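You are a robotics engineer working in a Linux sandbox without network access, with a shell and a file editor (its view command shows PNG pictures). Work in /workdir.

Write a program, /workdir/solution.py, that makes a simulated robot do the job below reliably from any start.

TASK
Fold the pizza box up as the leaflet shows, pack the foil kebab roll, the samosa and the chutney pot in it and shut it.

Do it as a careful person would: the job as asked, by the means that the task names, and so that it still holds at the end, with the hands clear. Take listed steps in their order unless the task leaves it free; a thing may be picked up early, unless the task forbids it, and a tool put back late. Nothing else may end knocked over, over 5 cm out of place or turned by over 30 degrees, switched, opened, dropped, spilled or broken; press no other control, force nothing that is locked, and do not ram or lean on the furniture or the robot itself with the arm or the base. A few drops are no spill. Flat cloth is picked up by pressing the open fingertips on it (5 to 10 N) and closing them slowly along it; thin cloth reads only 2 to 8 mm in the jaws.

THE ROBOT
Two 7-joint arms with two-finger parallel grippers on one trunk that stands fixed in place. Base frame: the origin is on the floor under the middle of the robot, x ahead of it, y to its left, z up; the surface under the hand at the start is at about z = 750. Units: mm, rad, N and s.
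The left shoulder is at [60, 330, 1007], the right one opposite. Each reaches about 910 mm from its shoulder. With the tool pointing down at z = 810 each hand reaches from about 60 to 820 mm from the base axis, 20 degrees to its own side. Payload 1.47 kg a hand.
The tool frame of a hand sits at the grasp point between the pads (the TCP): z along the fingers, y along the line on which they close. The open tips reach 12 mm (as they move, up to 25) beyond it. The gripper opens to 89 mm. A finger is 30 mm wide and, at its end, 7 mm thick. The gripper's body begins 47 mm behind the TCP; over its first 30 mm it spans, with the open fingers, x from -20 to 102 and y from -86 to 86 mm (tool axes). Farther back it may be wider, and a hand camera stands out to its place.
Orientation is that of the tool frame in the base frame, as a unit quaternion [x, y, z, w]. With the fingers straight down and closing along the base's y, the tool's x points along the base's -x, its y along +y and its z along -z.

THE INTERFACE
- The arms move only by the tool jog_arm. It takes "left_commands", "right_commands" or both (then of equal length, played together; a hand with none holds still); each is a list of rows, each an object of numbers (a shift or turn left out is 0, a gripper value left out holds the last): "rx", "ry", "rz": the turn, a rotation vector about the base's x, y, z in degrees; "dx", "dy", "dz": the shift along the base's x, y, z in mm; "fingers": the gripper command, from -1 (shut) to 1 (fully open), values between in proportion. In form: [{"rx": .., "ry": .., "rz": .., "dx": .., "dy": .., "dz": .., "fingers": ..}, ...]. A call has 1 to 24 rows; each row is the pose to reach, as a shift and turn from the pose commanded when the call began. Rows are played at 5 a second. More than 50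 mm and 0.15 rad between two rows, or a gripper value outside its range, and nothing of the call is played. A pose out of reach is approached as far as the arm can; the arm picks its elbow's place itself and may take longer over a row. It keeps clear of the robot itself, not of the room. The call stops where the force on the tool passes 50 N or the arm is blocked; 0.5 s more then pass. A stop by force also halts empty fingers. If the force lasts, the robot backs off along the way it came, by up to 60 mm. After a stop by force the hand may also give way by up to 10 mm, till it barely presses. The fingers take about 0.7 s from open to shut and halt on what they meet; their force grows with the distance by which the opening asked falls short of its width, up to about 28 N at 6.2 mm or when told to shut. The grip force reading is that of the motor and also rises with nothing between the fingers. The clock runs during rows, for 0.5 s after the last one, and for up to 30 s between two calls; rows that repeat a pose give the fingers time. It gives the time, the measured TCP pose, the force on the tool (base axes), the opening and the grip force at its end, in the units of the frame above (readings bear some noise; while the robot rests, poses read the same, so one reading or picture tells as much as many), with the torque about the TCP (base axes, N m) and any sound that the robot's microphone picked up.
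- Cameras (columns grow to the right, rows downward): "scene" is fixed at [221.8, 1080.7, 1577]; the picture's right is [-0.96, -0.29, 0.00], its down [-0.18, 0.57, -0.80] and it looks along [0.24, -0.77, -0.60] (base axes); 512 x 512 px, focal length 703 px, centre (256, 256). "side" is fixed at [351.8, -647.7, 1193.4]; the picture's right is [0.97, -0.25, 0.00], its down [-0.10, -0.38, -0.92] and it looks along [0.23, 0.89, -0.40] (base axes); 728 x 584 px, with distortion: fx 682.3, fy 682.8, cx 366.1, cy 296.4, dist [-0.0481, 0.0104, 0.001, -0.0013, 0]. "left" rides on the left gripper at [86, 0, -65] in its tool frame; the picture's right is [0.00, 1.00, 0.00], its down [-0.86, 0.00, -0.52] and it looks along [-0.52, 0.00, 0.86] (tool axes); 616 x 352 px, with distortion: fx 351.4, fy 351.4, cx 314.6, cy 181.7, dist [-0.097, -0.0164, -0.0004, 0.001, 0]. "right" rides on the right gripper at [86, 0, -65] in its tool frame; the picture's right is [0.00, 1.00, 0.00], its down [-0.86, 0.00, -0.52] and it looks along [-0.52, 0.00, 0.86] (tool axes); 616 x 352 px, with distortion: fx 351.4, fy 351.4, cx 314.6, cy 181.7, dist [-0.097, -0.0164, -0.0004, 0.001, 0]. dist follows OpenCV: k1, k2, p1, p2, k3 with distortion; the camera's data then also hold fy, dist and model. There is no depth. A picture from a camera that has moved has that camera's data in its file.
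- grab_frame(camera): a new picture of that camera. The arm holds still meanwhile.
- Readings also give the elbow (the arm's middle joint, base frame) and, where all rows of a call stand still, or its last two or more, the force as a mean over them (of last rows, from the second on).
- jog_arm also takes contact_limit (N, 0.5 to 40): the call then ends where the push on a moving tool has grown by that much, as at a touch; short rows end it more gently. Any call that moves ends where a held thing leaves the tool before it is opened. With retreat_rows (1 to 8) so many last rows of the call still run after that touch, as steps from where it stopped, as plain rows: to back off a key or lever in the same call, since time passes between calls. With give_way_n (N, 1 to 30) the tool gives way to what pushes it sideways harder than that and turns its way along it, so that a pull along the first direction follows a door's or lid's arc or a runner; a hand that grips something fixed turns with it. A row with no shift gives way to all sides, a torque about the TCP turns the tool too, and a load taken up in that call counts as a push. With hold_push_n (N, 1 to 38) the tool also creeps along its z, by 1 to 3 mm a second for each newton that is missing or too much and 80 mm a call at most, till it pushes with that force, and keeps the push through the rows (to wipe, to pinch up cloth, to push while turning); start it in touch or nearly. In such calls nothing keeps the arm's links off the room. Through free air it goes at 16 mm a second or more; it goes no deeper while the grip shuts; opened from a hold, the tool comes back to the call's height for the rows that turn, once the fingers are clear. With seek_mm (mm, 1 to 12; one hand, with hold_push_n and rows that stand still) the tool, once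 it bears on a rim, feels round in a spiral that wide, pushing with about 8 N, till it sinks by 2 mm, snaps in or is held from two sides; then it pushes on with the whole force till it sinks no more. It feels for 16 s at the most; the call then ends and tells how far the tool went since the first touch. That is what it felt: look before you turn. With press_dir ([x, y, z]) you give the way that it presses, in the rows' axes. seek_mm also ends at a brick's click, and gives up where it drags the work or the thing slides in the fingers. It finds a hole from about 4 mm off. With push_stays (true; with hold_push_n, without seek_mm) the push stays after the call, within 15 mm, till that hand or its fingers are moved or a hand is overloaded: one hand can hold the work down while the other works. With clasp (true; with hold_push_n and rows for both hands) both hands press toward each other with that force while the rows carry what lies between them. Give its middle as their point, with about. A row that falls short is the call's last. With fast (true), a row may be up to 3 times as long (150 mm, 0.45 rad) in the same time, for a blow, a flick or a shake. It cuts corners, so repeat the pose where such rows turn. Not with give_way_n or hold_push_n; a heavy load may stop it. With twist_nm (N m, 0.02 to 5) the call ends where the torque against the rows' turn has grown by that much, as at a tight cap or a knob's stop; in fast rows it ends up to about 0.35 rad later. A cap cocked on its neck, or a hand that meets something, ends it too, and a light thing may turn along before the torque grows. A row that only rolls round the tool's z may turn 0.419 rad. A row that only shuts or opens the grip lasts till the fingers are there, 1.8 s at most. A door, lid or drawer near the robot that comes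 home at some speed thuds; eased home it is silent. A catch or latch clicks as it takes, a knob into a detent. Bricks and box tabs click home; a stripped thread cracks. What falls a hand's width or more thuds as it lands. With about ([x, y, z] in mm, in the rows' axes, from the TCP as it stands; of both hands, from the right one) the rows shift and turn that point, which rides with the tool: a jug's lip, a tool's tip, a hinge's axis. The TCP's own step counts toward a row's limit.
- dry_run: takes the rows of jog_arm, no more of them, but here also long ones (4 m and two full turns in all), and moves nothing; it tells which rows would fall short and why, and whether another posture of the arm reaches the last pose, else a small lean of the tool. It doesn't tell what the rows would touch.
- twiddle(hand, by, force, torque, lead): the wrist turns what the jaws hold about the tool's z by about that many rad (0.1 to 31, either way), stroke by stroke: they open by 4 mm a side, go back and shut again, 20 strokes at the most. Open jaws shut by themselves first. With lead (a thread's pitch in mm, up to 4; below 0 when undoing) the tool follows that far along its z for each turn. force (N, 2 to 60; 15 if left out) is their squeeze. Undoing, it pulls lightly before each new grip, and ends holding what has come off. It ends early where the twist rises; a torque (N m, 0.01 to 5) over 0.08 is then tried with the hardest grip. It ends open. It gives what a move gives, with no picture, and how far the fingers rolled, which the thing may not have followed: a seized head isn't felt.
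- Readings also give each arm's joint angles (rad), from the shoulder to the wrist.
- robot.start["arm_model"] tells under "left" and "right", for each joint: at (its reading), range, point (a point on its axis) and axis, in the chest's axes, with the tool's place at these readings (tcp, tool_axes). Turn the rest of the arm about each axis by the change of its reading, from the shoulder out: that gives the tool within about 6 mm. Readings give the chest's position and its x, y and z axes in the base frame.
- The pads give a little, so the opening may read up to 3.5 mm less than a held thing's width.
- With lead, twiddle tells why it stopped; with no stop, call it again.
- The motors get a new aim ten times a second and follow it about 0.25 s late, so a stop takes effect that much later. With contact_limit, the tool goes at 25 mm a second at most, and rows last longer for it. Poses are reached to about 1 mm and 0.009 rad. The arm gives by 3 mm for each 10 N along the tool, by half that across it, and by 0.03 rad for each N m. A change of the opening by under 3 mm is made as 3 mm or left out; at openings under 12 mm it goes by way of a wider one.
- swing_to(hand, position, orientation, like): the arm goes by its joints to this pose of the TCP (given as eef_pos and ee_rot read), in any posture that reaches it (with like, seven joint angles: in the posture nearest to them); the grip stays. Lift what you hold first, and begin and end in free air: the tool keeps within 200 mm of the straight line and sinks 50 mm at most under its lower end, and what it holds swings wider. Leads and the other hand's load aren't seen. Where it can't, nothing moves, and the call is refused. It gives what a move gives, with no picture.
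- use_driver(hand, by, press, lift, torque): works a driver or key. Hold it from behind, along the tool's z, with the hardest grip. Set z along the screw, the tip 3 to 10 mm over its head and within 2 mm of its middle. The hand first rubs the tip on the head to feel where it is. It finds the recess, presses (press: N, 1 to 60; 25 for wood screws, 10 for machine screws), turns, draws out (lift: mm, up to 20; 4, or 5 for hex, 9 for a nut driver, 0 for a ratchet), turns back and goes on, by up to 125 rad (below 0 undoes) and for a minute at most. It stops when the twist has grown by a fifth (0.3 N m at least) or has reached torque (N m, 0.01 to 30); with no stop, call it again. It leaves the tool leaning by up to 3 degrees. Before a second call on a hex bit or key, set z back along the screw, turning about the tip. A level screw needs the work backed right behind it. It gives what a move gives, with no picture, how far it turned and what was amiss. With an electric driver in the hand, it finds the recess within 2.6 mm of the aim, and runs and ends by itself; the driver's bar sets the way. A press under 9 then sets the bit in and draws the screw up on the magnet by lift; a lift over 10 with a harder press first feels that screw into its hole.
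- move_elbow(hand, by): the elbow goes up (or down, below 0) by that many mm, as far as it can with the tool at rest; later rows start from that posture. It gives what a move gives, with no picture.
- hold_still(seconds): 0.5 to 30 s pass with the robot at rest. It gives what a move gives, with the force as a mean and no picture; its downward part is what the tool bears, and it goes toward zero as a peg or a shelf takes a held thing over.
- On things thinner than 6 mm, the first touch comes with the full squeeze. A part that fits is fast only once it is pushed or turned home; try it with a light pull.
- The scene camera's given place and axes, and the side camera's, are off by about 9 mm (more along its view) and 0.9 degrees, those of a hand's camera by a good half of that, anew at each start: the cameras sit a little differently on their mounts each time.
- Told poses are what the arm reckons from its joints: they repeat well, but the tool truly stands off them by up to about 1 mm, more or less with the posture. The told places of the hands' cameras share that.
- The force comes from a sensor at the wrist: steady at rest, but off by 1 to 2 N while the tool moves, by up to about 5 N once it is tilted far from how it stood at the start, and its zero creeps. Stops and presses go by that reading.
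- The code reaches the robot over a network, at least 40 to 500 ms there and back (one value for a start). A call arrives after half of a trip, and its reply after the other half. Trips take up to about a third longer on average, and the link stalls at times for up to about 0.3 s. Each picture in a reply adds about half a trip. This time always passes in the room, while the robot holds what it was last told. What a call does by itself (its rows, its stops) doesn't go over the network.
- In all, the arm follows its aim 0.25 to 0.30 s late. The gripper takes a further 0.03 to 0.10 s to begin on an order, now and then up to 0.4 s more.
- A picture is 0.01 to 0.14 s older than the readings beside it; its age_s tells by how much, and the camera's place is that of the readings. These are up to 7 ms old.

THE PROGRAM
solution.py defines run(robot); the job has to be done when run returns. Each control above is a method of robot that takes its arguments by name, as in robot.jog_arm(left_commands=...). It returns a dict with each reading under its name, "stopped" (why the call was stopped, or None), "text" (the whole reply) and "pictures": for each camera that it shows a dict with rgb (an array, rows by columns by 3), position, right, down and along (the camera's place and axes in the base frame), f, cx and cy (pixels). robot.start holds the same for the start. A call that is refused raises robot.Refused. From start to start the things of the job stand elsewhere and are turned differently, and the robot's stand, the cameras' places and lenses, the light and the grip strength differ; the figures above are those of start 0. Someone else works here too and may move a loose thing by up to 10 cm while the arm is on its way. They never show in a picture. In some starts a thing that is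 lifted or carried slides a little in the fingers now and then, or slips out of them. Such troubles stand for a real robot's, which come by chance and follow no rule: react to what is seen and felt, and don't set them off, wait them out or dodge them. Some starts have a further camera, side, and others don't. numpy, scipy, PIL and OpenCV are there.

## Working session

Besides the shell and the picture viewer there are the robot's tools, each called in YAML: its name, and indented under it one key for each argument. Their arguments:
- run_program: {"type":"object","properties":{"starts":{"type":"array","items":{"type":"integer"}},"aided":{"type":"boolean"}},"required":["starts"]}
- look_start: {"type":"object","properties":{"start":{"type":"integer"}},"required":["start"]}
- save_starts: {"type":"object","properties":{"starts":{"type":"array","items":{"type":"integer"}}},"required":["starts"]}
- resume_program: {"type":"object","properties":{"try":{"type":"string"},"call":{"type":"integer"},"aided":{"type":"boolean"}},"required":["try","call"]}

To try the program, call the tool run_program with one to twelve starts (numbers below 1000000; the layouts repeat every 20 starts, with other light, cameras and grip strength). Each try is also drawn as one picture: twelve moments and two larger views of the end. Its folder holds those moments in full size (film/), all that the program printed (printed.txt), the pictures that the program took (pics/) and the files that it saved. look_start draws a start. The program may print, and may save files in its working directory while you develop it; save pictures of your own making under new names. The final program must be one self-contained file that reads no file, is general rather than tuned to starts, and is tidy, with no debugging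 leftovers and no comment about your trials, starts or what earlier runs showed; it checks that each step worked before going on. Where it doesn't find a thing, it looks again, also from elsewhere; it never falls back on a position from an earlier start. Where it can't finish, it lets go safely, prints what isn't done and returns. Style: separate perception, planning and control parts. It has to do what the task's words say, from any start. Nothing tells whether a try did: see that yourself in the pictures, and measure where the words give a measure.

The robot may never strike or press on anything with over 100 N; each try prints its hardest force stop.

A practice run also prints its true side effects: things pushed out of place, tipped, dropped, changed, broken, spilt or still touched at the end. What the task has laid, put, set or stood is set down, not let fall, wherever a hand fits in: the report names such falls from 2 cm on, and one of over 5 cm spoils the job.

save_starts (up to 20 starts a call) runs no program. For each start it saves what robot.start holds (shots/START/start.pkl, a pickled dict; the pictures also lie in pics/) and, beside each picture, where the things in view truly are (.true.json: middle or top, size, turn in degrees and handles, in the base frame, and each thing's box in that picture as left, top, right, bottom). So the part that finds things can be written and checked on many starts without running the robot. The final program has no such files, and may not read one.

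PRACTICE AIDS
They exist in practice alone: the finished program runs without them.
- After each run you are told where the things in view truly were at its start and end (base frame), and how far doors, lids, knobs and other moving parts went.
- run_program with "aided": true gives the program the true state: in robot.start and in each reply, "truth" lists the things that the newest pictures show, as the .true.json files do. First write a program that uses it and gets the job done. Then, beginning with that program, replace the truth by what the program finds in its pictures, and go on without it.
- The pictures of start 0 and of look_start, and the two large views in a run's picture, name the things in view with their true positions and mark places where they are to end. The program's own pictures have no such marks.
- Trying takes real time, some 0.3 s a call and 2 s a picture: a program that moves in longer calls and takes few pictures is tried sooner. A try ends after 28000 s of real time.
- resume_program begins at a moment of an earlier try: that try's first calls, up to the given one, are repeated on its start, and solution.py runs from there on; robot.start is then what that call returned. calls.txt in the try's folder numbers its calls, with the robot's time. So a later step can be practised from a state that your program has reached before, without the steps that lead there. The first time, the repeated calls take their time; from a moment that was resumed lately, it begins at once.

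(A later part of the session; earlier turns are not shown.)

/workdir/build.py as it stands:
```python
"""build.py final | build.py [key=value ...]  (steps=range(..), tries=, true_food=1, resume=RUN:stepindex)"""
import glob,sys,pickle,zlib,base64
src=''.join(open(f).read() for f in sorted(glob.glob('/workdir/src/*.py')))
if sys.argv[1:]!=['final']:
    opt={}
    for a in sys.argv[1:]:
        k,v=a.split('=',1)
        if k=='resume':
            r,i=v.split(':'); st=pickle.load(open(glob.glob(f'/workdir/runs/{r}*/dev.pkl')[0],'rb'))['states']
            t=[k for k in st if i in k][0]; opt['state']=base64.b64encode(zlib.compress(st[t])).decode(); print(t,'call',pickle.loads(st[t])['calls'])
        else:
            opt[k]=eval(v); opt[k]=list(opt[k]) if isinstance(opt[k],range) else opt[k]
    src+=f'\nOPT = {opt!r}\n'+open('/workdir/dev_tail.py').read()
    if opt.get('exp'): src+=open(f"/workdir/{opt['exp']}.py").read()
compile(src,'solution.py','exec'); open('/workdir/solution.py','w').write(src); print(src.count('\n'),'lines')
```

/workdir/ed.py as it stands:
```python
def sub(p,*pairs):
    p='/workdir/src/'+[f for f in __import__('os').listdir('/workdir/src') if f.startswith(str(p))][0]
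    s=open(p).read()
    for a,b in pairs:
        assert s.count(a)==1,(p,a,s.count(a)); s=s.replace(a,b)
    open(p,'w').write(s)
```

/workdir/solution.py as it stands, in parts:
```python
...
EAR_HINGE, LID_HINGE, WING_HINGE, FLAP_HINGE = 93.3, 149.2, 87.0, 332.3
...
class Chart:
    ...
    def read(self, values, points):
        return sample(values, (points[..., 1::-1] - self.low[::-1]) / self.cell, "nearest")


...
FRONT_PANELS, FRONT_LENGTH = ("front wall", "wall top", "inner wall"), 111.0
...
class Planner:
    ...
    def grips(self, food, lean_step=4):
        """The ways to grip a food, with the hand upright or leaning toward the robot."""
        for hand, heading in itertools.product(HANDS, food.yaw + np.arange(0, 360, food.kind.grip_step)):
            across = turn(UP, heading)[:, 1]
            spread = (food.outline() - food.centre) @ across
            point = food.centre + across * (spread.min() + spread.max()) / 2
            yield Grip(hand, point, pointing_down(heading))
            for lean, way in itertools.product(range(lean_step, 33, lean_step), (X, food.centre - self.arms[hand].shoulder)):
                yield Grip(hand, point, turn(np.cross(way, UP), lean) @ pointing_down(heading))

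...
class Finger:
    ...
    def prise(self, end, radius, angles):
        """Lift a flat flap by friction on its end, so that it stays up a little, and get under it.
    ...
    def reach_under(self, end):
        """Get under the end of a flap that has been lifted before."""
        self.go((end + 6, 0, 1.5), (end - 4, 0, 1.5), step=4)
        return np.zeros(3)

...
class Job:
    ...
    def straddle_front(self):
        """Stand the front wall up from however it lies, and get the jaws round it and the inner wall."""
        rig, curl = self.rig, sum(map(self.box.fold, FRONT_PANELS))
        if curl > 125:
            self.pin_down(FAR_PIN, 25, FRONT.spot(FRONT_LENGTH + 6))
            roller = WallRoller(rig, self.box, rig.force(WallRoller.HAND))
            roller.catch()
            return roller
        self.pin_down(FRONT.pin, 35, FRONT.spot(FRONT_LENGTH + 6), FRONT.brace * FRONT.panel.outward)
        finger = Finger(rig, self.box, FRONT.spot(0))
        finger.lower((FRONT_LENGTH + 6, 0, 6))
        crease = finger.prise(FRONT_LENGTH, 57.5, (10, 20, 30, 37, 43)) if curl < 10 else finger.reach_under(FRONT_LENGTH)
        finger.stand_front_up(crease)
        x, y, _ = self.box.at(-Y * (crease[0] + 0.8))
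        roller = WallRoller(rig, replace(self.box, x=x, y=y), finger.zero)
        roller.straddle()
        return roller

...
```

```bash
cd /workdir; for s in 40 43 45 48 51 54; do echo "== $s"; sed -n '/DROPPING/,$p' runs/078_start$s/log.txt | grep -E '^(DROPPING|FOOD|SETBACK|STEP)' | awk '/DROPPING/{name=$2} /^FOOD/{if($3==name)print; next} {print}' | cut -c1-130 | tail -11; done
```

```text
== 40
SETBACK the samosa was lost from sight line [2149, 1949, 1980, 2020] ['logged', 'pack', 'transfer', 'close_in']
FOOD 116 samosa s=0.36 [534.  151.5] 15 ([532.0, 147.0, 776.0], -68.0, 105)
FOOD 117 samosa s=0.62 [526.4 141.1] 0 ([532.0, 147.0, 776.0], -68.0, 105)
FOOD 118 samosa s=0.59 [516.9 142.5] 94 ([532.0, 147.0, 776.0], -68.0, 105)
FOOD 119 samosa s=0.77 [536. 148.] 110 ([532.0, 147.0, 776.0], -68.0, 105)
FOOD 120 samosa s=0.72 [525.1 140.7] 0 ([532.0, 147.0, 776.0], -68.0, 105)
FOOD 121 samosa s=0.59 [515.6 142.1] 94 ([532.0, 147.0, 776.0], -68.0, 105)
FOOD 122 samosa s=0.76 [537.8 146.1] 4 ([532.0, 147.0, 776.0], -68.0, 105)
FOOD 123 samosa s=0.71 [526.8 140.4] 0 ([532.0, 147.0, 776.0], -68.0, 105)
FOOD 124 samosa s=0.60 [518.8 144.8] 81 ([532.0, 147.0, 776.0], -68.0, 105)
SETBACK the samosa was lost from sight line [2149, 1949, 1980, 2020] ['logged', 'pack', 'transfer', 'close_in']
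== 43
DROPPING foil kebab roll 41
SETBACK test drop line [2149, 1949, 1985, 2174] ['logged', 'pack', 'transfer', 'carry_along']
FOOD 60 foil kebab roll s=0.24 [484.  -13.5] 90 ([481.0, -11.0, 771.0], -84.0, 90)
FOOD 61 foil kebab roll s=0.13 [554.   24.5] 2 ([481.0, -11.0, 771.0], -84.0, 90)
SETBACK the foil kebab roll was lost from sight line [2149, 1949, 1980, 2020] ['logged', 'pack', 'transfer', 'close_in']
FOOD 67 foil kebab roll s=0.23 [484.  -13.5] 90 ([481.0, -11.0, 771.0], -84.0, 90)
FOOD 68 foil kebab roll s=0.13 [555.5  26. ] 2 ([481.0, -11.0, 771.0], -84.0, 90)
SETBACK the foil kebab roll was lost from sight line [2149, 1949, 1980, 2020] ['logged', 'pack', 'transfer', 'close_in']
FOOD 74 foil kebab roll s=0.27 [484.  -13.5] 90 ([481.0, -11.0, 771.0], -84.0, 90)
FOOD 75 foil kebab roll s=0.12 [552.5  26. ] 2 ([481.0, -11.0, 771.0], -84.0, 90)
SETBACK the foil kebab roll was lost from sight line [2149, 1949, 1980, 2020] ['logged', 'pack', 'transfer', 'close_in']
== 45
FOOD 79 foil kebab roll s=0.36 [616.5  86. ] 119 ([607.0, 97.0, 771.0], -68.0, 90)
FOOD 80 foil kebab roll s=0.35 [610.  87.] 119 ([607.0, 97.0, 771.0], -68.0, 90)
SETBACK stopped in row 5 (left hand): the force on the tool changed by as much as was asked; the commanded pose now lies on the ro
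FOOD 86 foil kebab roll s=0.29 [609.  94.] 105 ([608.0, 97.0, 771.0], -68.0, 90)
FOOD 89 foil kebab roll s=0.30 [611.5  90. ] 119 ([616.0, 88.0, 771.0], -68.0, 90)
FOOD 90 foil kebab roll s=0.32 [607.   99.5] 119 ([612.0, 97.0, 771.0], -68.0, 90)
FOOD 91 foil kebab roll s=0.33 [610.  95.] 119 ([612.0, 97.0, 771.0], -68.0, 90)
FOOD 92 foil kebab roll s=0.37 [583. 109.] 119 ([589.0, 106.0, 771.0], -66.0, 90)
FOOD 93 foil kebab roll s=0.31 [586. 106.] 119 ([589.0, 106.0, 771.0], -66.0, 90)
FOOD 94 foil kebab roll s=0.32 [587. 104.] 119 ([589.0, 106.0, 771.0], -66.0, 90)
SETBACK the foil kebab roll is not in the fingers line [2149, 1949, 1984, 1639, 1631] ['logged', 'pack', 'transfer', 'pick', 'tigh
== 48
FOOD 81 samosa s=0.94 [404.8  42. ] 101 ([399.0, 37.0, 768.0], -77.0, 166)
FOOD 82 samosa s=0.71 [405.5  41.8] 92 ([399.0, 37.0, 768.0], -77.0, 166)
SETBACK the box has been moved line [2149, 1949, 1987] ['logged', 'pack', 'transfer']
FOOD 89 samosa s=0.59 [409.  39.] 82 ([400.0, 40.0, 769.0], -87.0, 159)
FOOD 90 samosa s=0.87 [407.2  36.8] 97 ([400.0, 40.0, 769.0], -87.0, 159)
FOOD 91 samosa s=0.84 [407.9  35.6] 97 ([400.0, 40.0, 769.0], -87.0, 159)
SETBACK the box was not made out line [2149, 1949, 1986, 1369] ['logged', 'pack', 'transfer', 'follow']
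FOOD 98 samosa s=0.63 [411.5  36.5] 90 ([402.0, 38.0, 771.0], -83.0, 146)
FOOD 99 samosa s=0.89 [408.2  36.5] 106 ([402.0, 38.0, 771.0], -83.0, 146)
FOOD 100 samosa s=0.86 [412.   34.3] 101 ([402.0, 38.0, 771.0], -83.0, 146)
SETBACK the box has been moved line [2149, 1949, 1987] ['logged', 'pack', 'transfer']
== 51
FOOD 95 chutney pot s=0.83 [ 485.5 -100.5] 0 ([486.0, -97.0, 775.0], -107.0, 75)
FOOD 96 chutney pot s=0.74 [ 488. -101.] 0 ([486.0, -97.0, 775.0], -107.0, 75)
SETBACK the chutney pot is not in the fingers line [2149, 1949, 1984, 1641, 1648, 1631] ['logged', 'pack', 'transfer', 'pick', 'ca
FOOD 102 chutney pot s=0.57 [481.5 -96. ] 0 ([485.0, -97.0, 775.0], -106.0, 75)
FOOD 103 chutney pot s=0.83 [ 484.5 -100.5] 0 ([485.0, -97.0, 775.0], -106.0, 75)
FOOD 104 chutney pot s=0.75 [ 487.  -102.5] 0 ([485.0, -97.0, 775.0], -106.0, 75)
SETBACK the chutney pot is not in the fingers line [2149, 1949, 1984, 1641, 1648, 1631] ['logged', 'pack', 'transfer', 'pick', 'ca
FOOD 110 chutney pot s=0.58 [476.5 -96. ] 0 ([481.0, -98.0, 775.0], -104.0, 76)
FOOD 111 chutney pot s=0.80 [ 481. -102.] 0 ([481.0, -98.0, 775.0], -104.0, 76)
FOOD 112 chutney pot s=0.69 [ 483.5 -102.5] 0 ([481.0, -98.0, 775.0], -104.0, 76)
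SETBACK the chutney pot is not in the fingers line [2149, 1949, 1984, 1641, 1648, 1631] ['logged', 'pack', 'transfer', 'pick', 'ca
== 54
SETBACK stopped in row 7 (right hand): the force on the tool changed by as much as was asked; the commanded pose now lies on the r
FOOD 89 samosa s=0.51 [446.5  41.5] 86 ([443.0, 45.0, 777.0], -171.0, 88)
FOOD 90 samosa s=0.75 [438.7  35.9] 54 ([443.0, 45.0, 777.0], -171.0, 88)
FOOD 91 samosa s=0.73 [441.   33.6] 61 ([443.0, 45.0, 777.0], -171.0, 88)
FOOD 92 samosa s=0.64 [439.5  36.3] 54 ([443.0, 45.0, 777.0], -171.0, 88)
SETBACK stopped in row 7 (right hand): the force on the tool changed by as much as was asked; the commanded pose now lies on the r
FOOD 98 samosa s=0.50 [446.5  41.5] 86 ([443.0, 45.0, 777.0], -171.0, 88)
FOOD 99 samosa s=0.76 [438.7  35.9] 54 ([443.0, 45.0, 777.0], -171.0, 88)
FOOD 100 samosa s=0.73 [439.5  35.1] 54 ([443.0, 45.0, 777.0], -171.0, 88)
FOOD 101 samosa s=0.54 [436.9  33.9] 50 ([443.0, 45.0, 777.0], -171.0, 88)
SETBACK stopped in row 7 (right hand): the force on the tool changed by as much as was asked; the commanded pose now lies on the r
```

```bash
cd /workdir; cat ed.py; python3 - <<'E'
from ed import sub
sub('40',("""            for lean, way in itertools.product(range(lean_step, 33, lean_step), (X, food.centre - self.arms[hand].shoulder)):
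""","""            ways = X, food.centre - self.arms[hand].shoulder
            for lean, way in itertools.product(range(lean_step, 33, lean_step), ways):
"""))
sub('60',("""        crease = finger.prise(FRONT_LENGTH, 57.5, (10, 20, 30, 37, 43)) if curl < 10 else finger.reach_under(FRONT_LENGTH)
""","""        if curl < 10:
            crease = finger.prise(FRONT_LENGTH, 57.5, (10, 20, 30, 37, 43))
        else:
            crease = finger.reach_under(FRONT_LENGTH)
"""))
E
python3 build.py final; awk 'length>120{print FILENAME": "FNR": "length}' solution.py
python3 - <<'E'
import ast,re,collections
s=open('/workdir/solution.py').read(); t=ast.parse(s)
words=collections.Counter(re.findall(r'[A-Za-z_]\w*',s))
for n in ast.walk(t):
    if isinstance(n,(ast.FunctionDef,ast.ClassDef)) and words[n.name]<2 and not n.name.startswith('__'): print('unused def',n.name)
    if isinstance(n,ast.Name) and isinstance(n.ctx,ast.Store) and words[n.id]<2: print('unused name',n.id,n.lineno)
    if isinstance(n,ast.Attribute) and isinstance(n.ctx,ast.Store) and words[n.attr]<2: print('unused attr',n.attr)
    if isinstance(n,ast.FunctionDef):
        used={x.id for x in ast.walk(n) if isinstance(x,ast.Name) and isinstance(x.ctx,ast.Load)}
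        for a in n.args.args:
            if a.arg not in used and a.arg!='self': print('unused arg',n.name,a.arg)
        for x in ast.walk(n):
            if isinstance(x,ast.Name) and isinstance(x.ctx,ast.Store) and x.id not in used and x.id!='_': print('unused local',n.name,x.id)
E
```

```text
def sub(p,*pairs):
    p='/workdir/src/'+[f for f in __import__('os').listdir('/workdir/src') if f.startswith(str(p))][0]
    s=open(p).read()
    for a,b in pairs:
        assert s.count(a)==1,(p,a,s.count(a)); s=s.replace(a,b)
    open(p,'w').write(s)
2088 lines
unused def run
unused name LID_LENGTH 824
```

```bash
cd /workdir; python3 - <<'E'
from ed import sub
sub('40',("LID_LENGTH = FLAP_HINGE - LID_HINGE\n",""))
E
python3 build.py final; cp solution.py final_a.py
```

```text
2087 lines
```

run_program:
  starts: [100,101,102,103,104,105,106,107,108,109,110,111]

```text
start 100: the program ran to its end; ended at 1020 s after 598 calls; force stops 0; side effects: none; picture: runs/105_start100/film.png
truly, at the start (base frame, mm): pizza box middle [503.0, 51.0, 751.0], turned 15.0 degrees; foil kebab roll middle [725.0, 146.0, 764.0], turned -95.0 degrees; pizza box inside top [503.0, 52.0, 753.0], turned 15.0 degrees; samosa middle [682.0, 258.0, 764.0], turned 103.0 degrees; chutney pot middle [718.0, -86.0, 764.0], turned -30.0 degrees; pizza box back wall middle [471.0, 170.0, 751.0], turned to -0.0 degrees (shut 90.0, open 0.0); pizza box lid middle [441.0, 284.0, 751.0], turned to 0.0 degrees (shut 90.0, open 0.0); pizza box right lid wing middle [544.0, 315.0, 751.0], turned to 0.0 degrees (shut 90.0, open 0.0); pizza box right back ear middle [585.0, 200.0, 751.0], turned to 0.0 degrees (shut 90.0, open 0.0); pizza box left lid wing middle [336.0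, 259.0, 751.0], turned to 0.0 degrees (shut 90.0, open 0.0); pizza box left back ear middle [357.0, 138.0, 751.0], turned to 0.0 degrees (shut 90.0, open 0.0); pizza box lid flap middle [411.0, 393.0, 751.0], turned to 0.0 degrees (shut 90.0, open 0.0); toothpick holder middle [429.0, -161.0, 764.0], turned -46.0 degrees; pizza box right side middle [617.0, 81.0, 751.0], turned to 0.0 degrees (shut 90.0, open 0.0); pizza box left front ear middle [421.0, -98.0, 751.0], turned to -0.0 degrees (shut 90.0, open 0.0); holder cap middle [405.0, -184.0, 764.0], turned -49.0 degrees
truly, at the end (base frame, mm): pizza box middle [470.0, 0.0, 751.0], turned 15.0 degrees; foil kebab roll middle [503.0, 30.0, 767.0], turned -75.0 degrees; pizza box inside top [470.0, 2.0, 753.0], turned 15.0 degrees; samosa middle [429.0, 32.0, 767.0], turned -136.0 degrees; chutney pot middle [441.0, -31.0, 767.0], turned -74.0 degrees; holder cap middle [405.0, -184.0, 764.0], turned -49.0 degrees; jug lid middle [632.0, -402.0, 970.0], turned 28.0 degrees; curry plate middle [446.0, -317.0, 764.0], turned -50.0 degrees; toothpick holder middle [429.0, -161.0, 764.0], turned -46.0 degrees; pizza box left front ear middle [435.0, -106.0, 778.0], turned to 89.6 degrees (shut 90.0, open 0.0); pizza box wall top middle [495.0, -90.0, 804.0], turned to 93.6 degrees (shut 90.0, open 0.0); pizza box front wall middle [495.0, -93.0, 778.0], turned to 89.5 degrees (shut 90.0, open 0.0); pizza box inner wall middle [494.0, -86.0, 778.0], turned to 85.6 degrees (shut 90.0, open 0.0); water jug middle [610.0, -414.0, 859.0], turned 28.0 degrees; pizza box lid flap middle [492.0, -79.0, 778.0], turned to 98.8 degrees (shut 90.0, open 0.0); pizza box left lid wing middle [385.0, -21.0, 781.0], turned to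 88.0 degrees (shut 90.0, open 0.0)
truly, parts that move: pizza box back wall turns from 90 (shut) to 0 (open) degrees: -0 at the start, -0.1 to 90.5 on the way, 90.5 at the end; pizza box lid turns from 90 (shut) to 0 (open) degrees: 0 at the start, -1 to 91.1 on the way, 91.1 at the end; pizza box right lid wing turns from 90 (shut) to 0 (open) degrees: 0 at the start, 0 to 96.2 on the way, 88 at the end; pizza box right back ear turns from 90 (shut) to 0 (open) degrees: 0 at the start, -76.9 to 151.9 on the way, 90 at the end; pizza box left lid wing turns from 90 (shut) to 0 (open) degrees: 0 at the start, 0 to 94.4 on the way, 88 at the end; pizza box left back ear turns from 90 (shut) to 0 (open) degrees: 0 at the start, -73.6 to 151.9 on the way, 90 at the end; pizza box lid flap turns from 90 (shut) to 0 (open) degrees: 0 at the start, 0 to 170.5 on the way, 98.8 at the end; pizza box right side turns from 90 (shut) to 0 (open) degrees: 0 at the start, 0 to 160.6 on the way, 89.9 at the end
The box is packed and shut.

start 101: the program ran to its end; ended at 1312 s after 683 calls; force stops 0; side effects: none; picture: runs/105_start101/film.png
truly, at the start (base frame, mm): pizza box middle [376.0, 47.0, 751.0], turned 10.0 degrees; foil kebab roll middle [610.0, -5.0, 764.0], turned -96.0 degrees; pizza box inside top [376.0, 48.0, 753.0], turned 10.0 degrees; samosa middle [550.0, 303.0, 764.0], turned 11.0 degrees; chutney pot middle [626.0, -111.0, 764.0], turned -73.0 degrees; pizza box right lid wing middle [438.0, 307.0, 751.0], turned to 0.0 degrees (shut 90.0, open 0.0); pizza box lid middle [332.0, 284.0, 751.0], turned to 0.0 degrees (shut 90.0, open 0.0); pizza box right back ear middle [470.0, 189.0, 751.0], turned to 0.0 degrees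 (shut 90.0, open 0.0); pizza box lid flap middle [312.0, 396.0, 751.0], turned to 0.0 degrees (shut 90.0, open 0.0); tumbler middle [580.0, 445.0, 796.0], turned -90.0 degrees; pizza box back wall middle [354.0, 168.0, 751.0], turned to 0.0 degrees (shut 90.0, open 0.0); toothpick holder middle [329.0, -211.0, 764.0], turned -46.0 degrees; pizza box wall top middle [403.0, -104.0, 751.0], turned to -0.0 degrees (shut 90.0, open 0.0); pizza box inner wall middle [409.0, -133.0, 751.0], turned to -0.0 degrees (shut 90.0, open 0.0); pizza box front wall middle [398.0, -74.0, 751.0], turned to -0.0 degrees (shut 90.0, open 0.0); holder cap middle [304.0, -234.0, 764.0], turned -49.0 degrees
truly, at the end (base frame, mm): pizza box middle [391.0, -34.0, 751.0], turned 22.0 degrees; foil kebab roll middle [419.0, 0.0, 767.0], turned -68.0 degrees; pizza box inside top [390.0, -32.0, 753.0], turned 22.0 degrees; samosa middle [338.0, -2.0, 767.0], turned 51.0 degrees; chutney pot middle [365.0, -69.0, 767.0], turned -81.0 degrees; jug lid middle [532.0, -452.0, 970.0], turned 28.0 degrees; holder cap middle [304.0, -234.0, 764.0], turned -49.0 degrees; toothpick holder middle [329.0, -211.0, 764.0], turned -46.0 degrees; pizza box wall top middle [425.0, -121.0, 804.0], turned to 93.3 degrees (shut 90.0, open 0.0); pizza box left front ear middle [367.0, -143.0, 778.0], turned to 89.6 degrees (shut 90.0, open 0.0); curry plate middle [346.0, -367.0, 764.0], turned -50.0 degrees; pizza box front wall middle [427.0, -124.0, 778.0], turned to 89.5 degrees (shut 90.0, open 0.0); pizza box inner wall middle [424.0, -117.0, 778.0], turned to 86.0 degrees (shut 90.0, open 0.0); water jug middle [510.0, -464.0, 859.0], turned 28.0 degrees; pizza box lid flap middle [421.0, -110.0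, 776.0], turned to 99.9 degrees (shut 90.0, open 0.0); peach saucer middle [495.0, -245.0, 761.0], turned -90.0 degrees
truly, parts that move: pizza box right lid wing turns from 90 (shut) to 0 (open) degrees: 0 at the start, 0 to 96.5 on the way, 88 at the end; pizza box lid turns from 90 (shut) to 0 (open) degrees: 0 at the start, -1.4 to 91.6 on the way, 91.6 at the end; pizza box right back ear turns from 90 (shut) to 0 (open) degrees: 0 at the start, -76.6 to 154.1 on the way, 90 at the end; pizza box lid flap turns from 90 (shut) to 0 (open) degrees: 0 at the start, 0 to 170.6 on the way, 99.9 at the end; pizza box back wall turns from 90 (shut) to 0 (open) degrees: 0 at the start, -0.3 to 90.5 on the way, 90.5 at the end; pizza box wall top turns from 90 (shut) to 0 (open) degrees: -0 at the start, -0 to 98 on the way, 93.3 at the end; pizza box inner wall turns from 90 (shut) to 0 (open) degrees: -0 at the start, -0 to 109.4 on the way, 86 at the end; pizza box front wall turns from 90 (shut) to 0 (open) degrees: -0 at the start, -0 to 90.6 on the way, 89.5 at the end
Setback in the step 'pack the foil kebab roll': the foil kebab roll is not in the fingers
Setback in the step 'pack the samosa': the samosa is not in the fingers
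The box is packed and shut.

start 102: the program ran to its end; ended at 1103 s after 650 calls; force stops 0; side effects: none; picture: runs/105_start102/film.png
truly, at the start (base frame, mm): pizza box middle [496.0, -21.0, 751.0], turned 1.0 degrees; foil kebab roll middle [710.0, -33.0, 764.0], turned -93.0 degrees; pizza box inside top [496.0, -19.0, 753.0], turned 1.0 degrees; samosa middle [684.0, 210.0, 764.0], turned 135.0 degrees; chutney pot middle [730.0, -138.0, 764.0], turned -68.0 degrees; pizza box back wall middle [493.0, 102.0, 751.0], turned to 0.0 degrees (shut 90.0, open 0.0); pizza box left lid wing middle [383.0, 221.0, 751.0], turned to 0.0 degrees (shut 90.0, open 0.0); pizza box lid middle [491.0, 220.0, 751.0], turned to 0.0 degrees (shut 90.0, open 0.0); pizza box left back ear middle [375.0, 99.0, 751.0], turned to 0.0 degrees (shut 90.0, open 0.0); pizza box right lid wing middle [598.0, 226.0, 751.0], turned to 0.0 degrees (shut 90.0, open 0.0); toothpick holder middle [429.0, -261.0, 764.0], turned -46.0 degrees; pizza box lid flap middle [488.0, 333.0, 751.0], turned to 0.0 degrees (shut 90.0, open 0.0); pizza box right back ear middle [611.0, 104.0, 751.0], turned to 0.0 degrees (shut 90.0, open 0.0); holder cap middle [404.0, -284.0, 764.0], turned -49.0 degrees; pizza box left side middle [378.0, -24.0, 751.0], turned to 0.0 degrees (shut 90.0, open 0.0); pizza box left front ear middle [381.0, -146.0, 751.0], turned to -0.0 degrees (shut 90.0, open 0.0)
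truly, at the end (base frame, mm): pizza box middle [512.0, 37.0, 751.0], turned 39.0 degrees; foil kebab roll middle [530.0, 77.0, 767.0], turned -51.0 degrees; pizza box inside top [511.0, 38.0, 753.0], turned 39.0 degrees; samosa middle [454.0, 42.0, 767.0], turned 129.0 degrees; chutney pot middle [501.0, -10.0, 767.0], turned -148.0 degrees; pizza box lid flap middle [356.0, 228.0, 927.0], turned to 99.0 degrees (shut 90.0, open 0.0); pizza box right lid wing middle [467.0, 250.0, 862.0], turned to 53.1 degrees (shut 90.0, open 0.0); pizza box lid middle [383.0, 194.0, 848.0], turned to 14.0 degrees (shut 90.0, open 0.0); pizza box left lid wing middle [313.0, 124.0, 862.0], turned to 53.5 degrees (shut 90.0, open 0.0); holder cap middle [404.0, -284.0, 764.0], turned -49.0 degrees; toothpick holder middle [429.0, -261.0, 764.0], turned -46.0 degrees; curry plate middle [446.0, -417.0, 764.0], turned -50.0 degrees; pizza box back wall middle [437.0, 129.0, 766.0], turned to 33.2 degrees (shut 90.0, open 0.0); pizza box right back ear middle [500.0, 151.0, 778.0], turned to 85.1 degrees (shut 90.0, open 0.0); jug lid middle [632.0, -502.0, 970.0], turned 28.0 degrees; pizza box left back ear middle [403.0, 71.0, 778.0], turned to 85.7 degrees (shut 90.0, open 0.0)
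truly, parts that move: pizza box back wall turns from 90 (shut) to 0 (open) degrees: 0 at the start, -0.1 to 84.5 on the way, 33.2 at the end; pizza box left lid wing turns from 90 (shut) to 0 (open) degrees: 0 at the start, -0.1 to 94.4 on the way, 53.5 at the end; pizza box lid turns from 90 (shut) to 0 (open) degrees: 0 at the start, -1.2 to 40.7 on the way, 14 at the end; pizza box left back ear turns from 90 (shut) to 0 (open) degrees: 0 at the start, -74.2 to 152.2 on the way, 85.7 at the end; pizza box right lid wing turns from 90 (shut) to 0 (open) degrees: 0 at the start, 0 to 96.1 on the way, 53.1 at the end; pizza box lid flap turns from 90 (shut) to 0 (open) degrees: 0 at the start, 0 to 171.2 on the way, 99 at the end; pizza box right back ear turns from 90 (shut) to 0 (open) degrees: 0 at the start, -77.1 to 150.9 on the way, 85.1 at the end; pizza box left side turns from 90 (shut) to 0 (open) degrees: 0 at the start, 0 to 159.8 on the way, 89.8 at the end
Setback in the step 'shut the lid': the box was not made out
Setback in the step 'shut the lid': the box was not made out
Setback in the step 'shut the lid': the box was not made out
Setback in the step 'shut the lid': the box was not made out
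Not done: shut the lid

start 103: the program ran to its end; ended at 944 s after 590 calls; force stops 0; side effects: none; picture: runs/105_start103/film.png
truly, at the start (base frame, mm): pizza box middle [467.0, 147.0, 751.0], turned 5.0 degrees; foil kebab roll middle [679.0, 23.0, 764.0], turned -110.0 degrees; pizza box inside top [467.0, 149.0, 753.0], turned 5.0 degrees; samosa middle [681.0, 179.0, 764.0], turned -5.0 degrees; chutney pot middle [599.0, -90.0, 764.0], turned -178.0 degrees; pizza box inner wall middle [484.0, -34.0, 751.0], turned to -0.0 degrees (shut 90.0, open 0.0); toothpick holder middle [379.0, -211.0, 764.0], turned -46.0 degrees; pizza box wall top middle [481.0, -5.0, 751.0], turned to -0.0 degrees (shut 90.0, open 0.0); holder cap middle [354.0, -234.0, 764.0], turned -49.0 degrees; pizza box front wall middle [478.0, 25.0, 751.0], turned to -0.0 degrees (shut 90.0, open 0.0); pizza box left front ear middle [361.0, 15.0, 751.0], turned to 0.0 degrees (shut 90.0, open 0.0); peach saucer middle [545.0, -245.0, 761.0], turned -90.0 degrees; pizza box back wall middle [456.0, 270.0, 751.0], turned to 0.0 degrees (shut 90.0, open 0.0); pizza box right front ear middle [596.0, 36.0, 751.0], turned to -0.0 degrees (shut 90.0, open 0.0); pizza box right back ear middle [574.0, 280.0, 751.0], turned to 0.0 degrees (shut 90.0, open 0.0); pizza box lid middle [445.0, 388.0, 751.0], turned to 0.0 degrees (shut 90.0, open 0.0)
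truly, at the end (base frame, mm): pizza box middle [416.0, -45.0, 751.0], turned 8.0 degrees; foil kebab roll middle [450.0, -18.0, 767.0], turned -82.0 degrees; pizza box inside top [415.0, -43.0, 753.0], turned 8.0 degrees; samosa middle [378.0, 0.0, 767.0], turned -21.0 degrees; chutney pot middle [385.0, -72.0, 767.0], turned 160.0 degrees; holder cap middle [354.0, -234.0, 764.0], turned -49.0 degrees; pizza box wall top middle [429.0, -137.0, 804.0], turned to 93.6 degrees (shut 90.0, open 0.0); toothpick holder middle [379.0, -211.0, 764.0], turned -46.0 degrees; jug lid middle [582.0, -452.0, 970.0], turned 28.0 degrees; pizza box left front ear middle [367.0, -146.0, 778.0], turned to 89.6 degrees (shut 90.0, open 0.0); curry plate middle [396.0, -367.0, 764.0], turned -50.0 degrees; pizza box front wall middle [430.0, -140.0, 778.0], turned to 89.5 degrees (shut 90.0, open 0.0); pizza box inner wall middle [429.0, -133.0, 778.0], turned to 85.6 degrees (shut 90.0, open 0.0); pizza box lid flap middle [428.0, -127.0, 777.0], turned to 98.2 degrees (shut 90.0, open 0.0); pizza box left lid wing middle [329.0, -55.0, 781.0], turned to 88.0 degrees (shut 90.0, open 0.0); pizza box left side middle [325.0, -58.0, 778.0], turned to 89.9 degrees (shut 90.0, open 0.0)
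truly, parts that move: pizza box inner wall turns from 90 (shut) to 0 (open) degrees: -0 at the start, -0 to 110.3 on the way, 85.6 at the end; pizza box wall top turns from 90 (shut) to 0 (open) degrees: -0 at the start, -0 to 97.8 on the way, 93.6 at the end; pizza box front wall turns from 90 (shut) to 0 (open) degrees: -0 at the start, -0 to 90.6 on the way, 89.5 at the end; pizza box left front ear turns from 90 (shut) to 0 (open) degrees: 0 at the start, -74.3 to 152.1 on the way, 89.6 at the end; pizza box back wall turns from 90 (shut) to 0 (open) degrees: 0 at the start, -0.3 to 90.5 on the way, 90.5 at the end; pizza box right front ear turns from 90 (shut) to 0 (open) degrees: -0 at the start, -77.5 to 148.9 on the way, 89.6 at the end; pizza box right back ear turns from 90 (shut) to 0 (open) degrees: 0 at the start, -77.5 to 151 on the way, 90 at the end; pizza box lid turns from 90 (shut) to 0 (open) degrees: 0 at the start, -1.7 to 91.3 on the way, 91.3 at the end
The box is packed and shut.

start 104: the program ran to its end; ended at 953 s after 592 calls; force stops 0; side effects: none; picture: runs/105_start104/film.png
truly, at the start (base frame, mm): pizza box middle [477.0, 23.0, 751.0], turned 11.0 degrees; foil kebab roll middle [693.0, 51.0, 764.0], turned -76.0 degrees; pizza box inside top [477.0, 25.0, 753.0], turned 11.0 degrees; samosa middle [680.0, 164.0, 764.0], turned 103.0 degrees; chutney pot middle [665.0, -167.0, 764.0], turned 25.0 degrees; pizza box lid middle [433.0, 260.0, 751.0], turned to 0.0 degrees (shut 90.0, open 0.0); pizza box right lid wing middle [538.0, 284.0, 751.0], turned to 0.0 degrees (shut 90.0, open 0.0); pizza box back wall middle [455.0, 144.0, 751.0], turned to 0.0 degrees (shut 90.0, open 0.0);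 pizza box right back ear middle [571.0, 165.0, 751.0], turned to 0.0 degrees (shut 90.0, open 0.0); pizza box left lid wing middle [326.0, 244.0, 751.0], turned to 0.0 degrees (shut 90.0, open 0.0); pizza box lid flap middle [412.0, 372.0, 751.0], turned to 0.0 degrees (shut 90.0, open 0.0); toothpick holder middle [379.0, -261.0, 764.0], turned -46.0 degrees; pizza box left back ear middle [339.0, 122.0, 751.0], turned to 0.0 degrees (shut 90.0, open 0.0); tumbler middle [630.0, 395.0, 796.0], turned -90.0 degrees; holder cap middle [354.0, -284.0, 764.0], turned -49.0 degrees; pizza box left front ear middle [384.0, -119.0, 751.0], turned to -0.0 degrees (shut 90.0, open 0.0)
truly, at the end (base frame, mm): pizza box middle [417.0, -47.0, 751.0], turned 9.0 degrees; foil kebab roll middle [452.0, -22.0, 767.0], turned -80.0 degrees; pizza box inside top [417.0, -45.0, 753.0], turned 9.0 degrees; samosa middle [370.0, -6.0, 767.0], turned 99.0 degrees; chutney pot middle [385.0, -75.0, 767.0], turned -86.0 degrees; holder cap middle [354.0, -284.0, 764.0], turned -49.0 degrees; toothpick holder middle [379.0, -261.0, 764.0], turned -46.0 degrees; pizza box wall top middle [432.0, -139.0, 804.0], turned to 93.7 degrees (shut 90.0, open 0.0); pizza box left front ear middle [370.0, -149.0, 778.0], turned to 89.6 degrees (shut 90.0, open 0.0); pizza box front wall middle [432.0, -143.0, 778.0], turned to 89.5 degrees (shut 90.0, open 0.0); pizza box inner wall middle [431.0, -136.0, 778.0], turned to 85.5 degrees (shut 90.0, open 0.0); pizza box lid flap middle [430.0, -129.0, 777.0], turned to 98.5 degrees (shut 90.0, open 0.0); curry plate middle [396.0, -417.0, 764.0], turned -50.0 degrees; jug lid middle [582.0, -502.0, 970.0], turned 28.0 degrees; pizza box left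 lid wing middle [330.0, -59.0, 781.0], turned to 88.0 degrees (shut 90.0, open 0.0); pizza box left side middle [327.0, -61.0, 778.0], turned to 89.9 degrees (shut 90.0, open 0.0)
truly, parts that move: pizza box lid turns from 90 (shut) to 0 (open) degrees: 0 at the start, -1 to 91.3 on the way, 91.3 at the end; pizza box right lid wing turns from 90 (shut) to 0 (open) degrees: 0 at the start, 0 to 95.3 on the way, 88 at the end; pizza box back wall turns from 90 (shut) to 0 (open) degrees: 0 at the start, -0.2 to 90.5 on the way, 90.5 at the end; pizza box right back ear turns from 90 (shut) to 0 (open) degrees: 0 at the start, -77 to 150.8 on the way, 90 at the end; pizza box left lid wing turns from 90 (shut) to 0 (open) degrees: 0 at the start, 0 to 95.8 on the way, 88 at the end; pizza box lid flap turns from 90 (shut) to 0 (open) degrees: 0 at the start, 0 to 170.7 on the way, 98.5 at the end; pizza box left back ear turns from 90 (shut) to 0 (open) degrees: 0 at the start, -76.8 to 152.3 on the way, 90 at the end; pizza box left front ear turns from 90 (shut) to 0 (open) degrees: -0 at the start, -76.8 to 152.7 on the way, 89.6 at the end
The box is packed and shut.

start 105: the program ran to its end; ended at 1124 s after 592 calls; force stops 0; side effects: none; picture: runs/105_start105/film.png
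truly, at the start (base frame, mm): pizza box middle [582.0, 154.0, 751.0], turned 32.0 degrees; foil kebab roll middle [801.0, 7.0, 764.0], turned -83.0 degrees; pizza box inside top [581.0, 155.0, 753.0], turned 32.0 degrees; samosa middle [788.0, 146.0, 764.0], turned 152.0 degrees; chutney pot middle [665.0, -122.0, 764.0], turned -65.0 degrees; pizza box left back ear middle [416.0, 194.0, 751.0], turned to 0.0 degrees (shut 90.0, open 0.0); pizza box left side middle [482.0, 91.0, 751.0], turned to 0.0 degrees (shut 90.0, open 0.0); pizza box back wall middle [516.0, 258.0, 751.0], turned to 0.0 degrees (shut 90.0, open 0.0); pizza box left lid wing middle [359.0, 303.0, 751.0], turned to 0.0 degrees (shut 90.0, open 0.0); pizza box lid middle [452.0, 358.0, 751.0], turned to 0.0 degrees (shut 90.0, open 0.0); toothpick holder middle [479.0, -211.0, 764.0], turned -46.0 degrees; holder cap middle [455.0, -234.0, 764.0], turned -49.0 degrees; pizza box right back ear middle [616.0, 321.0, 751.0], turned to 0.0 degrees (shut 90.0, open 0.0); pizza box left front ear middle [547.0, -13.0, 751.0], turned to -0.0 degrees (shut 90.0, open 0.0); pizza box right lid wing middle [542.0, 419.0, 751.0], turned to 0.0 degrees (shut 90.0, open 0.0); pizza box right side middle [681.0, 217.0, 751.0], turned to -0.0 degrees (shut 90.0, open 0.0)
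truly, at the end (base frame, mm): pizza box middle [528.0, 90.0, 751.0], turned 21.0 degrees; foil kebab roll middle [560.0, 120.0, 767.0], turned -67.0 degrees; pizza box inside top [527.0, 92.0, 753.0], turned 21.0 degrees; samosa middle [483.0, 117.0, 767.0], turned -128.0 degrees; chutney pot middle [501.0, 55.0, 767.0], turned -103.0 degrees; holder cap middle [455.0, -234.0, 764.0], turned -49.0 degrees; toothpick holder middle [479.0, -211.0, 764.0], turned -46.0 degrees; pizza box left back ear middle [436.0, 154.0, 778.0], turned to 90.0 degrees (shut 90.0, open 0.0); curry plate middle [496.0, -367.0, 764.0], turned -50.0 degrees; pizza box back wall middle [492.0, 180.0, 778.0], turned to 90.5 degrees (shut 90.0, open 0.0); pizza box right back ear middle [552.0, 199.0, 778.0], turned to 90.0 degrees (shut 90.0, open 0.0); jug lid middle [682.0, -452.0, 970.0], turned 28.0 degrees; pizza box lid middle [526.0, 94.0, 801.0], turned to 91.4 degrees (shut 90.0, open 0.0); pizza box left lid wing middle [445.0, 60.0, 780.0], turned to 88.0 degrees (shut 90.0, open 0.0); pizza box left side middle [442.0, 57.0, 778.0], turned to 89.9 degrees (shut 90.0, open 0.0); pizza box left front ear middle [504.0, -20.0, 778.0], turned to 89.6 degrees (shut 90.0, open 0.0)
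truly, parts that move: pizza box left back ear turns from 90 (shut) to 0 (open) degrees: 0 at the start, -75.8 to 152.7 on the way, 90 at the end; pizza box left side turns from 90 (shut) to 0 (open) degrees: 0 at the start, 0 to 160.3 on the way, 89.9 at the end; pizza box back wall turns from 90 (shut) to 0 (open) degrees: 0 at the start, -0.4 to 90.5 on the way, 90.5 at the end; pizza box left lid wing turns from 90 (shut) to 0 (open) degrees: 0 at the start, -0.6 to 92.7 on the way, 88 at the end; pizza box lid turns from 90 (shut) to 0 (open) degrees: 0 at the start, -1.2 to 91.4 on the way, 91.4 at the end; pizza box right back ear turns from 90 (shut) to 0 (open) degrees: 0 at the start, -76.8 to 150.6 on the way, 90 at the end; pizza box left front ear turns from 90 (shut) to 0 (open) degrees: -0 at the start, -75.9 to 153.9 on the way, 89.6 at the end; pizza box right lid wing turns from 90 (shut) to 0 (open) degrees: 0 at the start, 0 to 97.1 on the way, 88 at the end
The box is packed and shut.

start 106: the program ran to its end; ended at 975 s after 593 calls; force stops 0; side effects: none; picture: runs/105_start106/film.png
truly, at the start (base frame, mm): pizza box middle [527.0, 32.0, 751.0], turned 14.0 degrees; foil kebab roll middle [728.0, 12.0, 764.0], turned -98.0 degrees; pizza box inside top [527.0, 33.0, 753.0], turned 14.0 degrees; samosa middle [704.0, 226.0, 764.0], turned 115.0 degrees; chutney pot middle [712.0, -145.0, 764.0], turned -79.0 degrees; pizza box left front ear middle [441.0, -115.0, 751.0], turned to -0.0 degrees (shut 90.0, open 0.0); toothpick holder middle [429.0, -211.0, 764.0], turned -46.0 degrees; holder cap middle [404.0, -234.0, 764.0], turned -49.0 degrees; pizza box front wall middle [556.0, -88.0, 751.0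], turned to -0.0 degrees (shut 90.0, open 0.0); pizza box wall top middle [563.0, -117.0, 751.0], turned to -0.0 degrees (shut 90.0, open 0.0); pizza box left side middle [412.0, 4.0, 751.0], turned to 0.0 degrees (shut 90.0, open 0.0); pizza box inner wall middle [570.0, -146.0, 751.0], turned to -0.0 degrees (shut 90.0, open 0.0); pizza box left lid wing middle [365.0, 244.0, 751.0], turned to 0.0 degrees (shut 90.0, open 0.0); pizza box lid middle [471.0, 266.0, 751.0], turned to 0.0 degrees (shut 90.0, open 0.0); pizza box left back ear middle [384.0, 123.0, 751.0], turned to 0.0 degrees (shut 90.0, open 0.0); pizza box back wall middle [498.0, 151.0, 751.0], turned to 0.0 degrees (shut 90.0, open 0.0)
truly, at the end (base frame, mm): pizza box middle [475.0, 1.0, 751.0], turned 13.0 degrees; foil kebab roll middle [507.0, 29.0, 767.0], turned -76.0 degrees; pizza box inside top [474.0, 3.0, 753.0], turned 13.0 degrees; samosa middle [430.0, 33.0, 767.0], turned 164.0 degrees; chutney pot middle [445.0, -31.0, 767.0], turned -125.0 degrees; holder cap middle [404.0, -234.0, 764.0], turned -49.0 degrees; toothpick holder middle [429.0, -211.0, 764.0], turned -46.0 degrees; curry plate middle [446.0, -367.0, 764.0], turned -50.0 degrees; pizza box left front ear middle [436.0, -104.0, 778.0], turned to 89.6 degrees (shut 90.0, open 0.0); jug lid middle [632.0, -452.0, 970.0], turned 28.0 degrees; pizza box wall top middle [497.0, -90.0, 804.0], turned to 93.5 degrees (shut 90.0, open 0.0); pizza box front wall middle [497.0, -93.0, 778.0], turned to 89.5 degrees (shut 90.0, open 0.0); pizza box inner wall middle [496.0, -86.0, 778.0], turned to 85.7 degrees (shut 90.0, open 0.0); pizza box lid flap middle [494.0, -80.0, 778.0], turned to 98.4 degrees (shut 90.0, open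 0.0); pizza box left lid wing middle [389.0, -18.0, 781.0], turned to 88.0 degrees (shut 90.0, open 0.0); pizza box left side middle [386.0, -20.0, 778.0], turned to 89.6 degrees (shut 90.0, open 0.0)
truly, parts that move: pizza box left front ear turns from 90 (shut) to 0 (open) degrees: -0 at the start, -75.6 to 153.4 on the way, 89.6 at the end; pizza box front wall turns from 90 (shut) to 0 (open) degrees: -0 at the start, -0 to 90.6 on the way, 89.5 at the end; pizza box wall top turns from 90 (shut) to 0 (open) degrees: -0 at the start, -0 to 98 on the way, 93.5 at the end; pizza box left side turns from 90 (shut) to 0 (open) degrees: 0 at the start, 0 to 160.2 on the way, 89.6 at the end; pizza box inner wall turns from 90 (shut) to 0 (open) degrees: -0 at the start, -0 to 109.5 on the way, 85.7 at the end; pizza box left lid wing turns from 90 (shut) to 0 (open) degrees: 0 at the start, 0 to 94 on the way, 88 at the end; pizza box lid turns from 90 (shut) to 0 (open) degrees: 0 at the start, -1.3 to 91.2 on the way, 91.2 at the end; pizza box left back ear turns from 90 (shut) to 0 (open) degrees: 0 at the start, -75.6 to 150.4 on the way, 90 at the end
The box is packed and shut.

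start 107: the program ran to its end; ended at 977 s after 597 calls; force stops 0; side effects: none; picture: runs/105_start107/film.png
truly, at the start (base frame, mm): pizza box middle [552.0, -64.0, 751.0], turned 18.0 degrees; foil kebab roll middle [738.0, -29.0, 764.0], turned -84.0 degrees; pizza box inside top [551.0, -62.0, 753.0], turned 18.0 degrees; samosa middle [740.0, 75.0, 764.0], turned 151.0 degrees; chutney pot middle [747.0, -170.0, 764.0], turned -68.0 degrees; toothpick holder middle [429.0, -311.0, 764.0], turned -46.0 degrees; pizza box lid middle [478.0, 166.0, 751.0], turned to 0.0 degrees (shut 90.0, open 0.0); holder cap middle [404.0, -334.0, 764.0], turned -49.0 degrees; pizza box left lid wing middle [374.0, 136.0, 751.0], turned to 0.0 degrees (shut 90.0, open 0.0); pizza box left front ear middle [476.0, -217.0, 751.0], turned to -0.0 degrees (shut 90.0, open 0.0); pizza box back wall middle [514.0, 53.0, 751.0], turned to 0.0 degrees (shut 90.0, open 0.0); pizza box left back ear middle [402.0, 17.0, 751.0], turned to 0.0 degrees (shut 90.0, open 0.0); pizza box lid flap middle [444.0, 274.0, 751.0], turned to 0.0 degrees (shut 90.0, open 0.0); pizza box right lid wing middle [580.0, 202.0, 751.0], turned to 0.0 degrees (shut 90.0, open 0.0); pizza box left side middle [439.0, -100.0, 751.0], turned to 0.0 degrees (shut 90.0, open 0.0); pizza box wall top middle [598.0, -210.0, 751.0], turned to -0.0 degrees (shut 90.0, open 0.0)
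truly, at the end (base frame, mm): pizza box middle [471.0, 2.0, 751.0], turned 13.0 degrees; foil kebab roll middle [503.0, 31.0, 767.0], turned -77.0 degrees; pizza box inside top [471.0, 3.0, 753.0], turned 13.0 degrees; samosa middle [432.0, 34.0, 767.0], turned -135.0 degrees; chutney pot middle [442.0, -29.0, 767.0], turned -177.0 degrees; holder cap middle [404.0, -334.0, 764.0], turned -49.0 degrees; toothpick holder middle [429.0, -311.0, 764.0], turned -46.0 degrees; pizza box left front ear middle [432.0, -104.0, 778.0], turned to 89.6 degrees (shut 90.0, open 0.0); pizza box wall top middle [493.0, -90.0, 804.0], turned to 93.5 degrees (shut 90.0, open 0.0); pizza box front wall middle [493.0, -93.0, 778.0], turned to 89.5 degrees (shut 90.0, open 0.0); pizza box inner wall middle [492.0, -86.0, 778.0], turned to 85.7 degrees (shut 90.0, open 0.0); curry plate middle [446.0, -467.0, 764.0], turned -50.0 degrees; pizza box lid flap middle [490.0, -79.0, 777.0], turned to 98.7 degrees (shut 90.0, open 0.0); pizza box left side middle [382.0, -19.0, 778.0], turned to 89.9 degrees (shut 90.0, open 0.0); pizza box left lid wing middle [386.0, -17.0, 780.0], turned to 88.0 degrees (shut 90.0, open 0.0); pizza box left back ear middle [390.0, 78.0, 778.0], turned to 90.0 degrees (shut 90.0, open 0.0)
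truly, parts that move: pizza box lid turns from 90 (shut) to 0 (open) degrees: 0 at the start, -1.2 to 91.5 on the way, 91.5 at the end; pizza box left lid wing turns from 90 (shut) to 0 (open) degrees: 0 at the start, 0 to 94.5 on the way, 88 at the end; pizza box left front ear turns from 90 (shut) to 0 (open) degrees: -0 at the start, -74.4 to 150.9 on the way, 89.6 at the end; pizza box back wall turns from 90 (shut) to 0 (open) degrees: 0 at the start, -0.3 to 90.5 on the way, 90.5 at the end; pizza box left back ear turns from 90 (shut) to 0 (open) degrees: 0 at the start, -74.4 to 153.7 on the way, 90 at the end; pizza box lid flap turns from 90 (shut) to 0 (open) degrees: 0 at the start, 0 to 170.9 on the way, 98.7 at the end; pizza box right lid wing turns from 90 (shut) to 0 (open) degrees: 0 at the start, 0 to 97.9 on the way, 88 at the end; pizza box left side turns from 90 (shut) to 0 (open) degrees: 0 at the start, 0 to 159.8 on the way, 89.9 at the end
The box is packed and shut.

start 108: the program ran to its end; ended at 1042 s after 591 calls; force stops 0; side effects: none; picture: runs/105_start108/film.png
truly, at the start (base frame, mm): pizza box middle [491.0, -8.0, 751.0], turned -5.0 degrees; foil kebab roll middle [718.0, 53.0, 764.0], turned -102.0 degrees; pizza box inside top [492.0, -6.0, 753.0], turned -5.0 degrees; samosa middle [730.0, 182.0, 764.0], turned -40.0 degrees; chutney pot middle [715.0, -194.0, 764.0], turned 100.0 degrees; pizza box left back ear middle [384.0, 124.0, 751.0], turned to 0.0 degrees (shut 90.0, open 0.0); pizza box left lid wing middle [405.0, 245.0, 751.0], turned to 0.0 degrees (shut 90.0, open 0.0); pizza box back wall middle [502.0, 115.0, 751.0], turned to 0.0 degrees (shut 90.0, open 0.0);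 pizza box lid middle [512.0, 232.0, 751.0], turned to 0.0 degrees (shut 90.0, open 0.0); toothpick holder middle [429.0, -261.0, 764.0], turned -46.0 degrees; pizza box left side middle [374.0, 2.0, 751.0], turned to 0.0 degrees (shut 90.0, open 0.0); holder cap middle [404.0, -284.0, 764.0], turned -49.0 degrees; pizza box lid flap middle [521.0, 346.0, 751.0], turned to 0.0 degrees (shut 90.0, open 0.0); pizza box inner wall middle [476.0, -190.0, 751.0], turned to -0.0 degrees (shut 90.0, open 0.0); pizza box right lid wing middle [620.0, 227.0, 751.0], turned to 0.0 degrees (shut 90.0, open 0.0); pizza box wall top middle [478.0, -161.0, 751.0], turned to -0.0 degrees (shut 90.0, open 0.0)
truly, at the end (base frame, mm): pizza box middle [469.0, 0.0, 751.0], turned 13.0 degrees; foil kebab roll middle [501.0, 28.0, 767.0], turned -77.0 degrees; pizza box inside top [469.0, 2.0, 753.0], turned 13.0 degrees; samosa middle [430.0, 36.0, 767.0], turned -77.0 degrees; chutney pot middle [442.0, -30.0, 767.0], turned 25.0 degrees; holder cap middle [404.0, -284.0, 764.0], turned -49.0 degrees; toothpick holder middle [429.0, -261.0, 764.0], turned -46.0 degrees; pizza box left front ear middle [430.0, -105.0, 778.0], turned to 89.6 degrees (shut 90.0, open 0.0); pizza box wall top middle [491.0, -91.0, 804.0], turned to 93.6 degrees (shut 90.0, open 0.0); curry plate middle [446.0, -417.0, 764.0], turned -50.0 degrees; pizza box front wall middle [492.0, -94.0, 778.0], turned to 89.5 degrees (shut 90.0, open 0.0); pizza box inner wall middle [490.0, -87.0, 778.0], turned to 85.7 degrees (shut 90.0, open 0.0); pizza box lid flap middle [488.0, -81.0, 777.0], turned to 98.5 degrees (shut 90.0, open 0.0); jug lid middle [632.0, -502.0, 970.0], turned 28.0 degrees; pizza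 box left lid wing middle [384.0, -19.0, 781.0], turned to 88.0 degrees (shut 90.0, open 0.0); pizza box left side middle [380.0, -21.0, 778.0], turned to 89.9 degrees (shut 90.0, open 0.0)
truly, parts that move: pizza box left back ear turns from 90 (shut) to 0 (open) degrees: 0 at the start, -75.7 to 152.8 on the way, 90 at the end; pizza box left lid wing turns from 90 (shut) to 0 (open) degrees: 0 at the start, -0.1 to 93.5 on the way, 88 at the end; pizza box back wall turns from 90 (shut) to 0 (open) degrees: 0 at the start, -0.1 to 90.5 on the way, 90.5 at the end; pizza box lid turns from 90 (shut) to 0 (open) degrees: 0 at the start, -1.3 to 91.2 on the way, 91.2 at the end; pizza box left side turns from 90 (shut) to 0 (open) degrees: 0 at the start, 0 to 160.2 on the way, 89.9 at the end; pizza box lid flap turns from 90 (shut) to 0 (open) degrees: 0 at the start, 0 to 169.5 on the way, 98.5 at the end; pizza box inner wall turns from 90 (shut) to 0 (open) degrees: -0 at the start, -0 to 109.9 on the way, 85.7 at the end; pizza box right lid wing turns from 90 (shut) to 0 (open) degrees: 0 at the start, 0 to 97.5 on the way, 88 at the end
The box is packed and shut.

start 109: the program ran to its end; ended at 1046 s after 600 calls; force stops 0; side effects: none; picture: runs/105_start109/film.png
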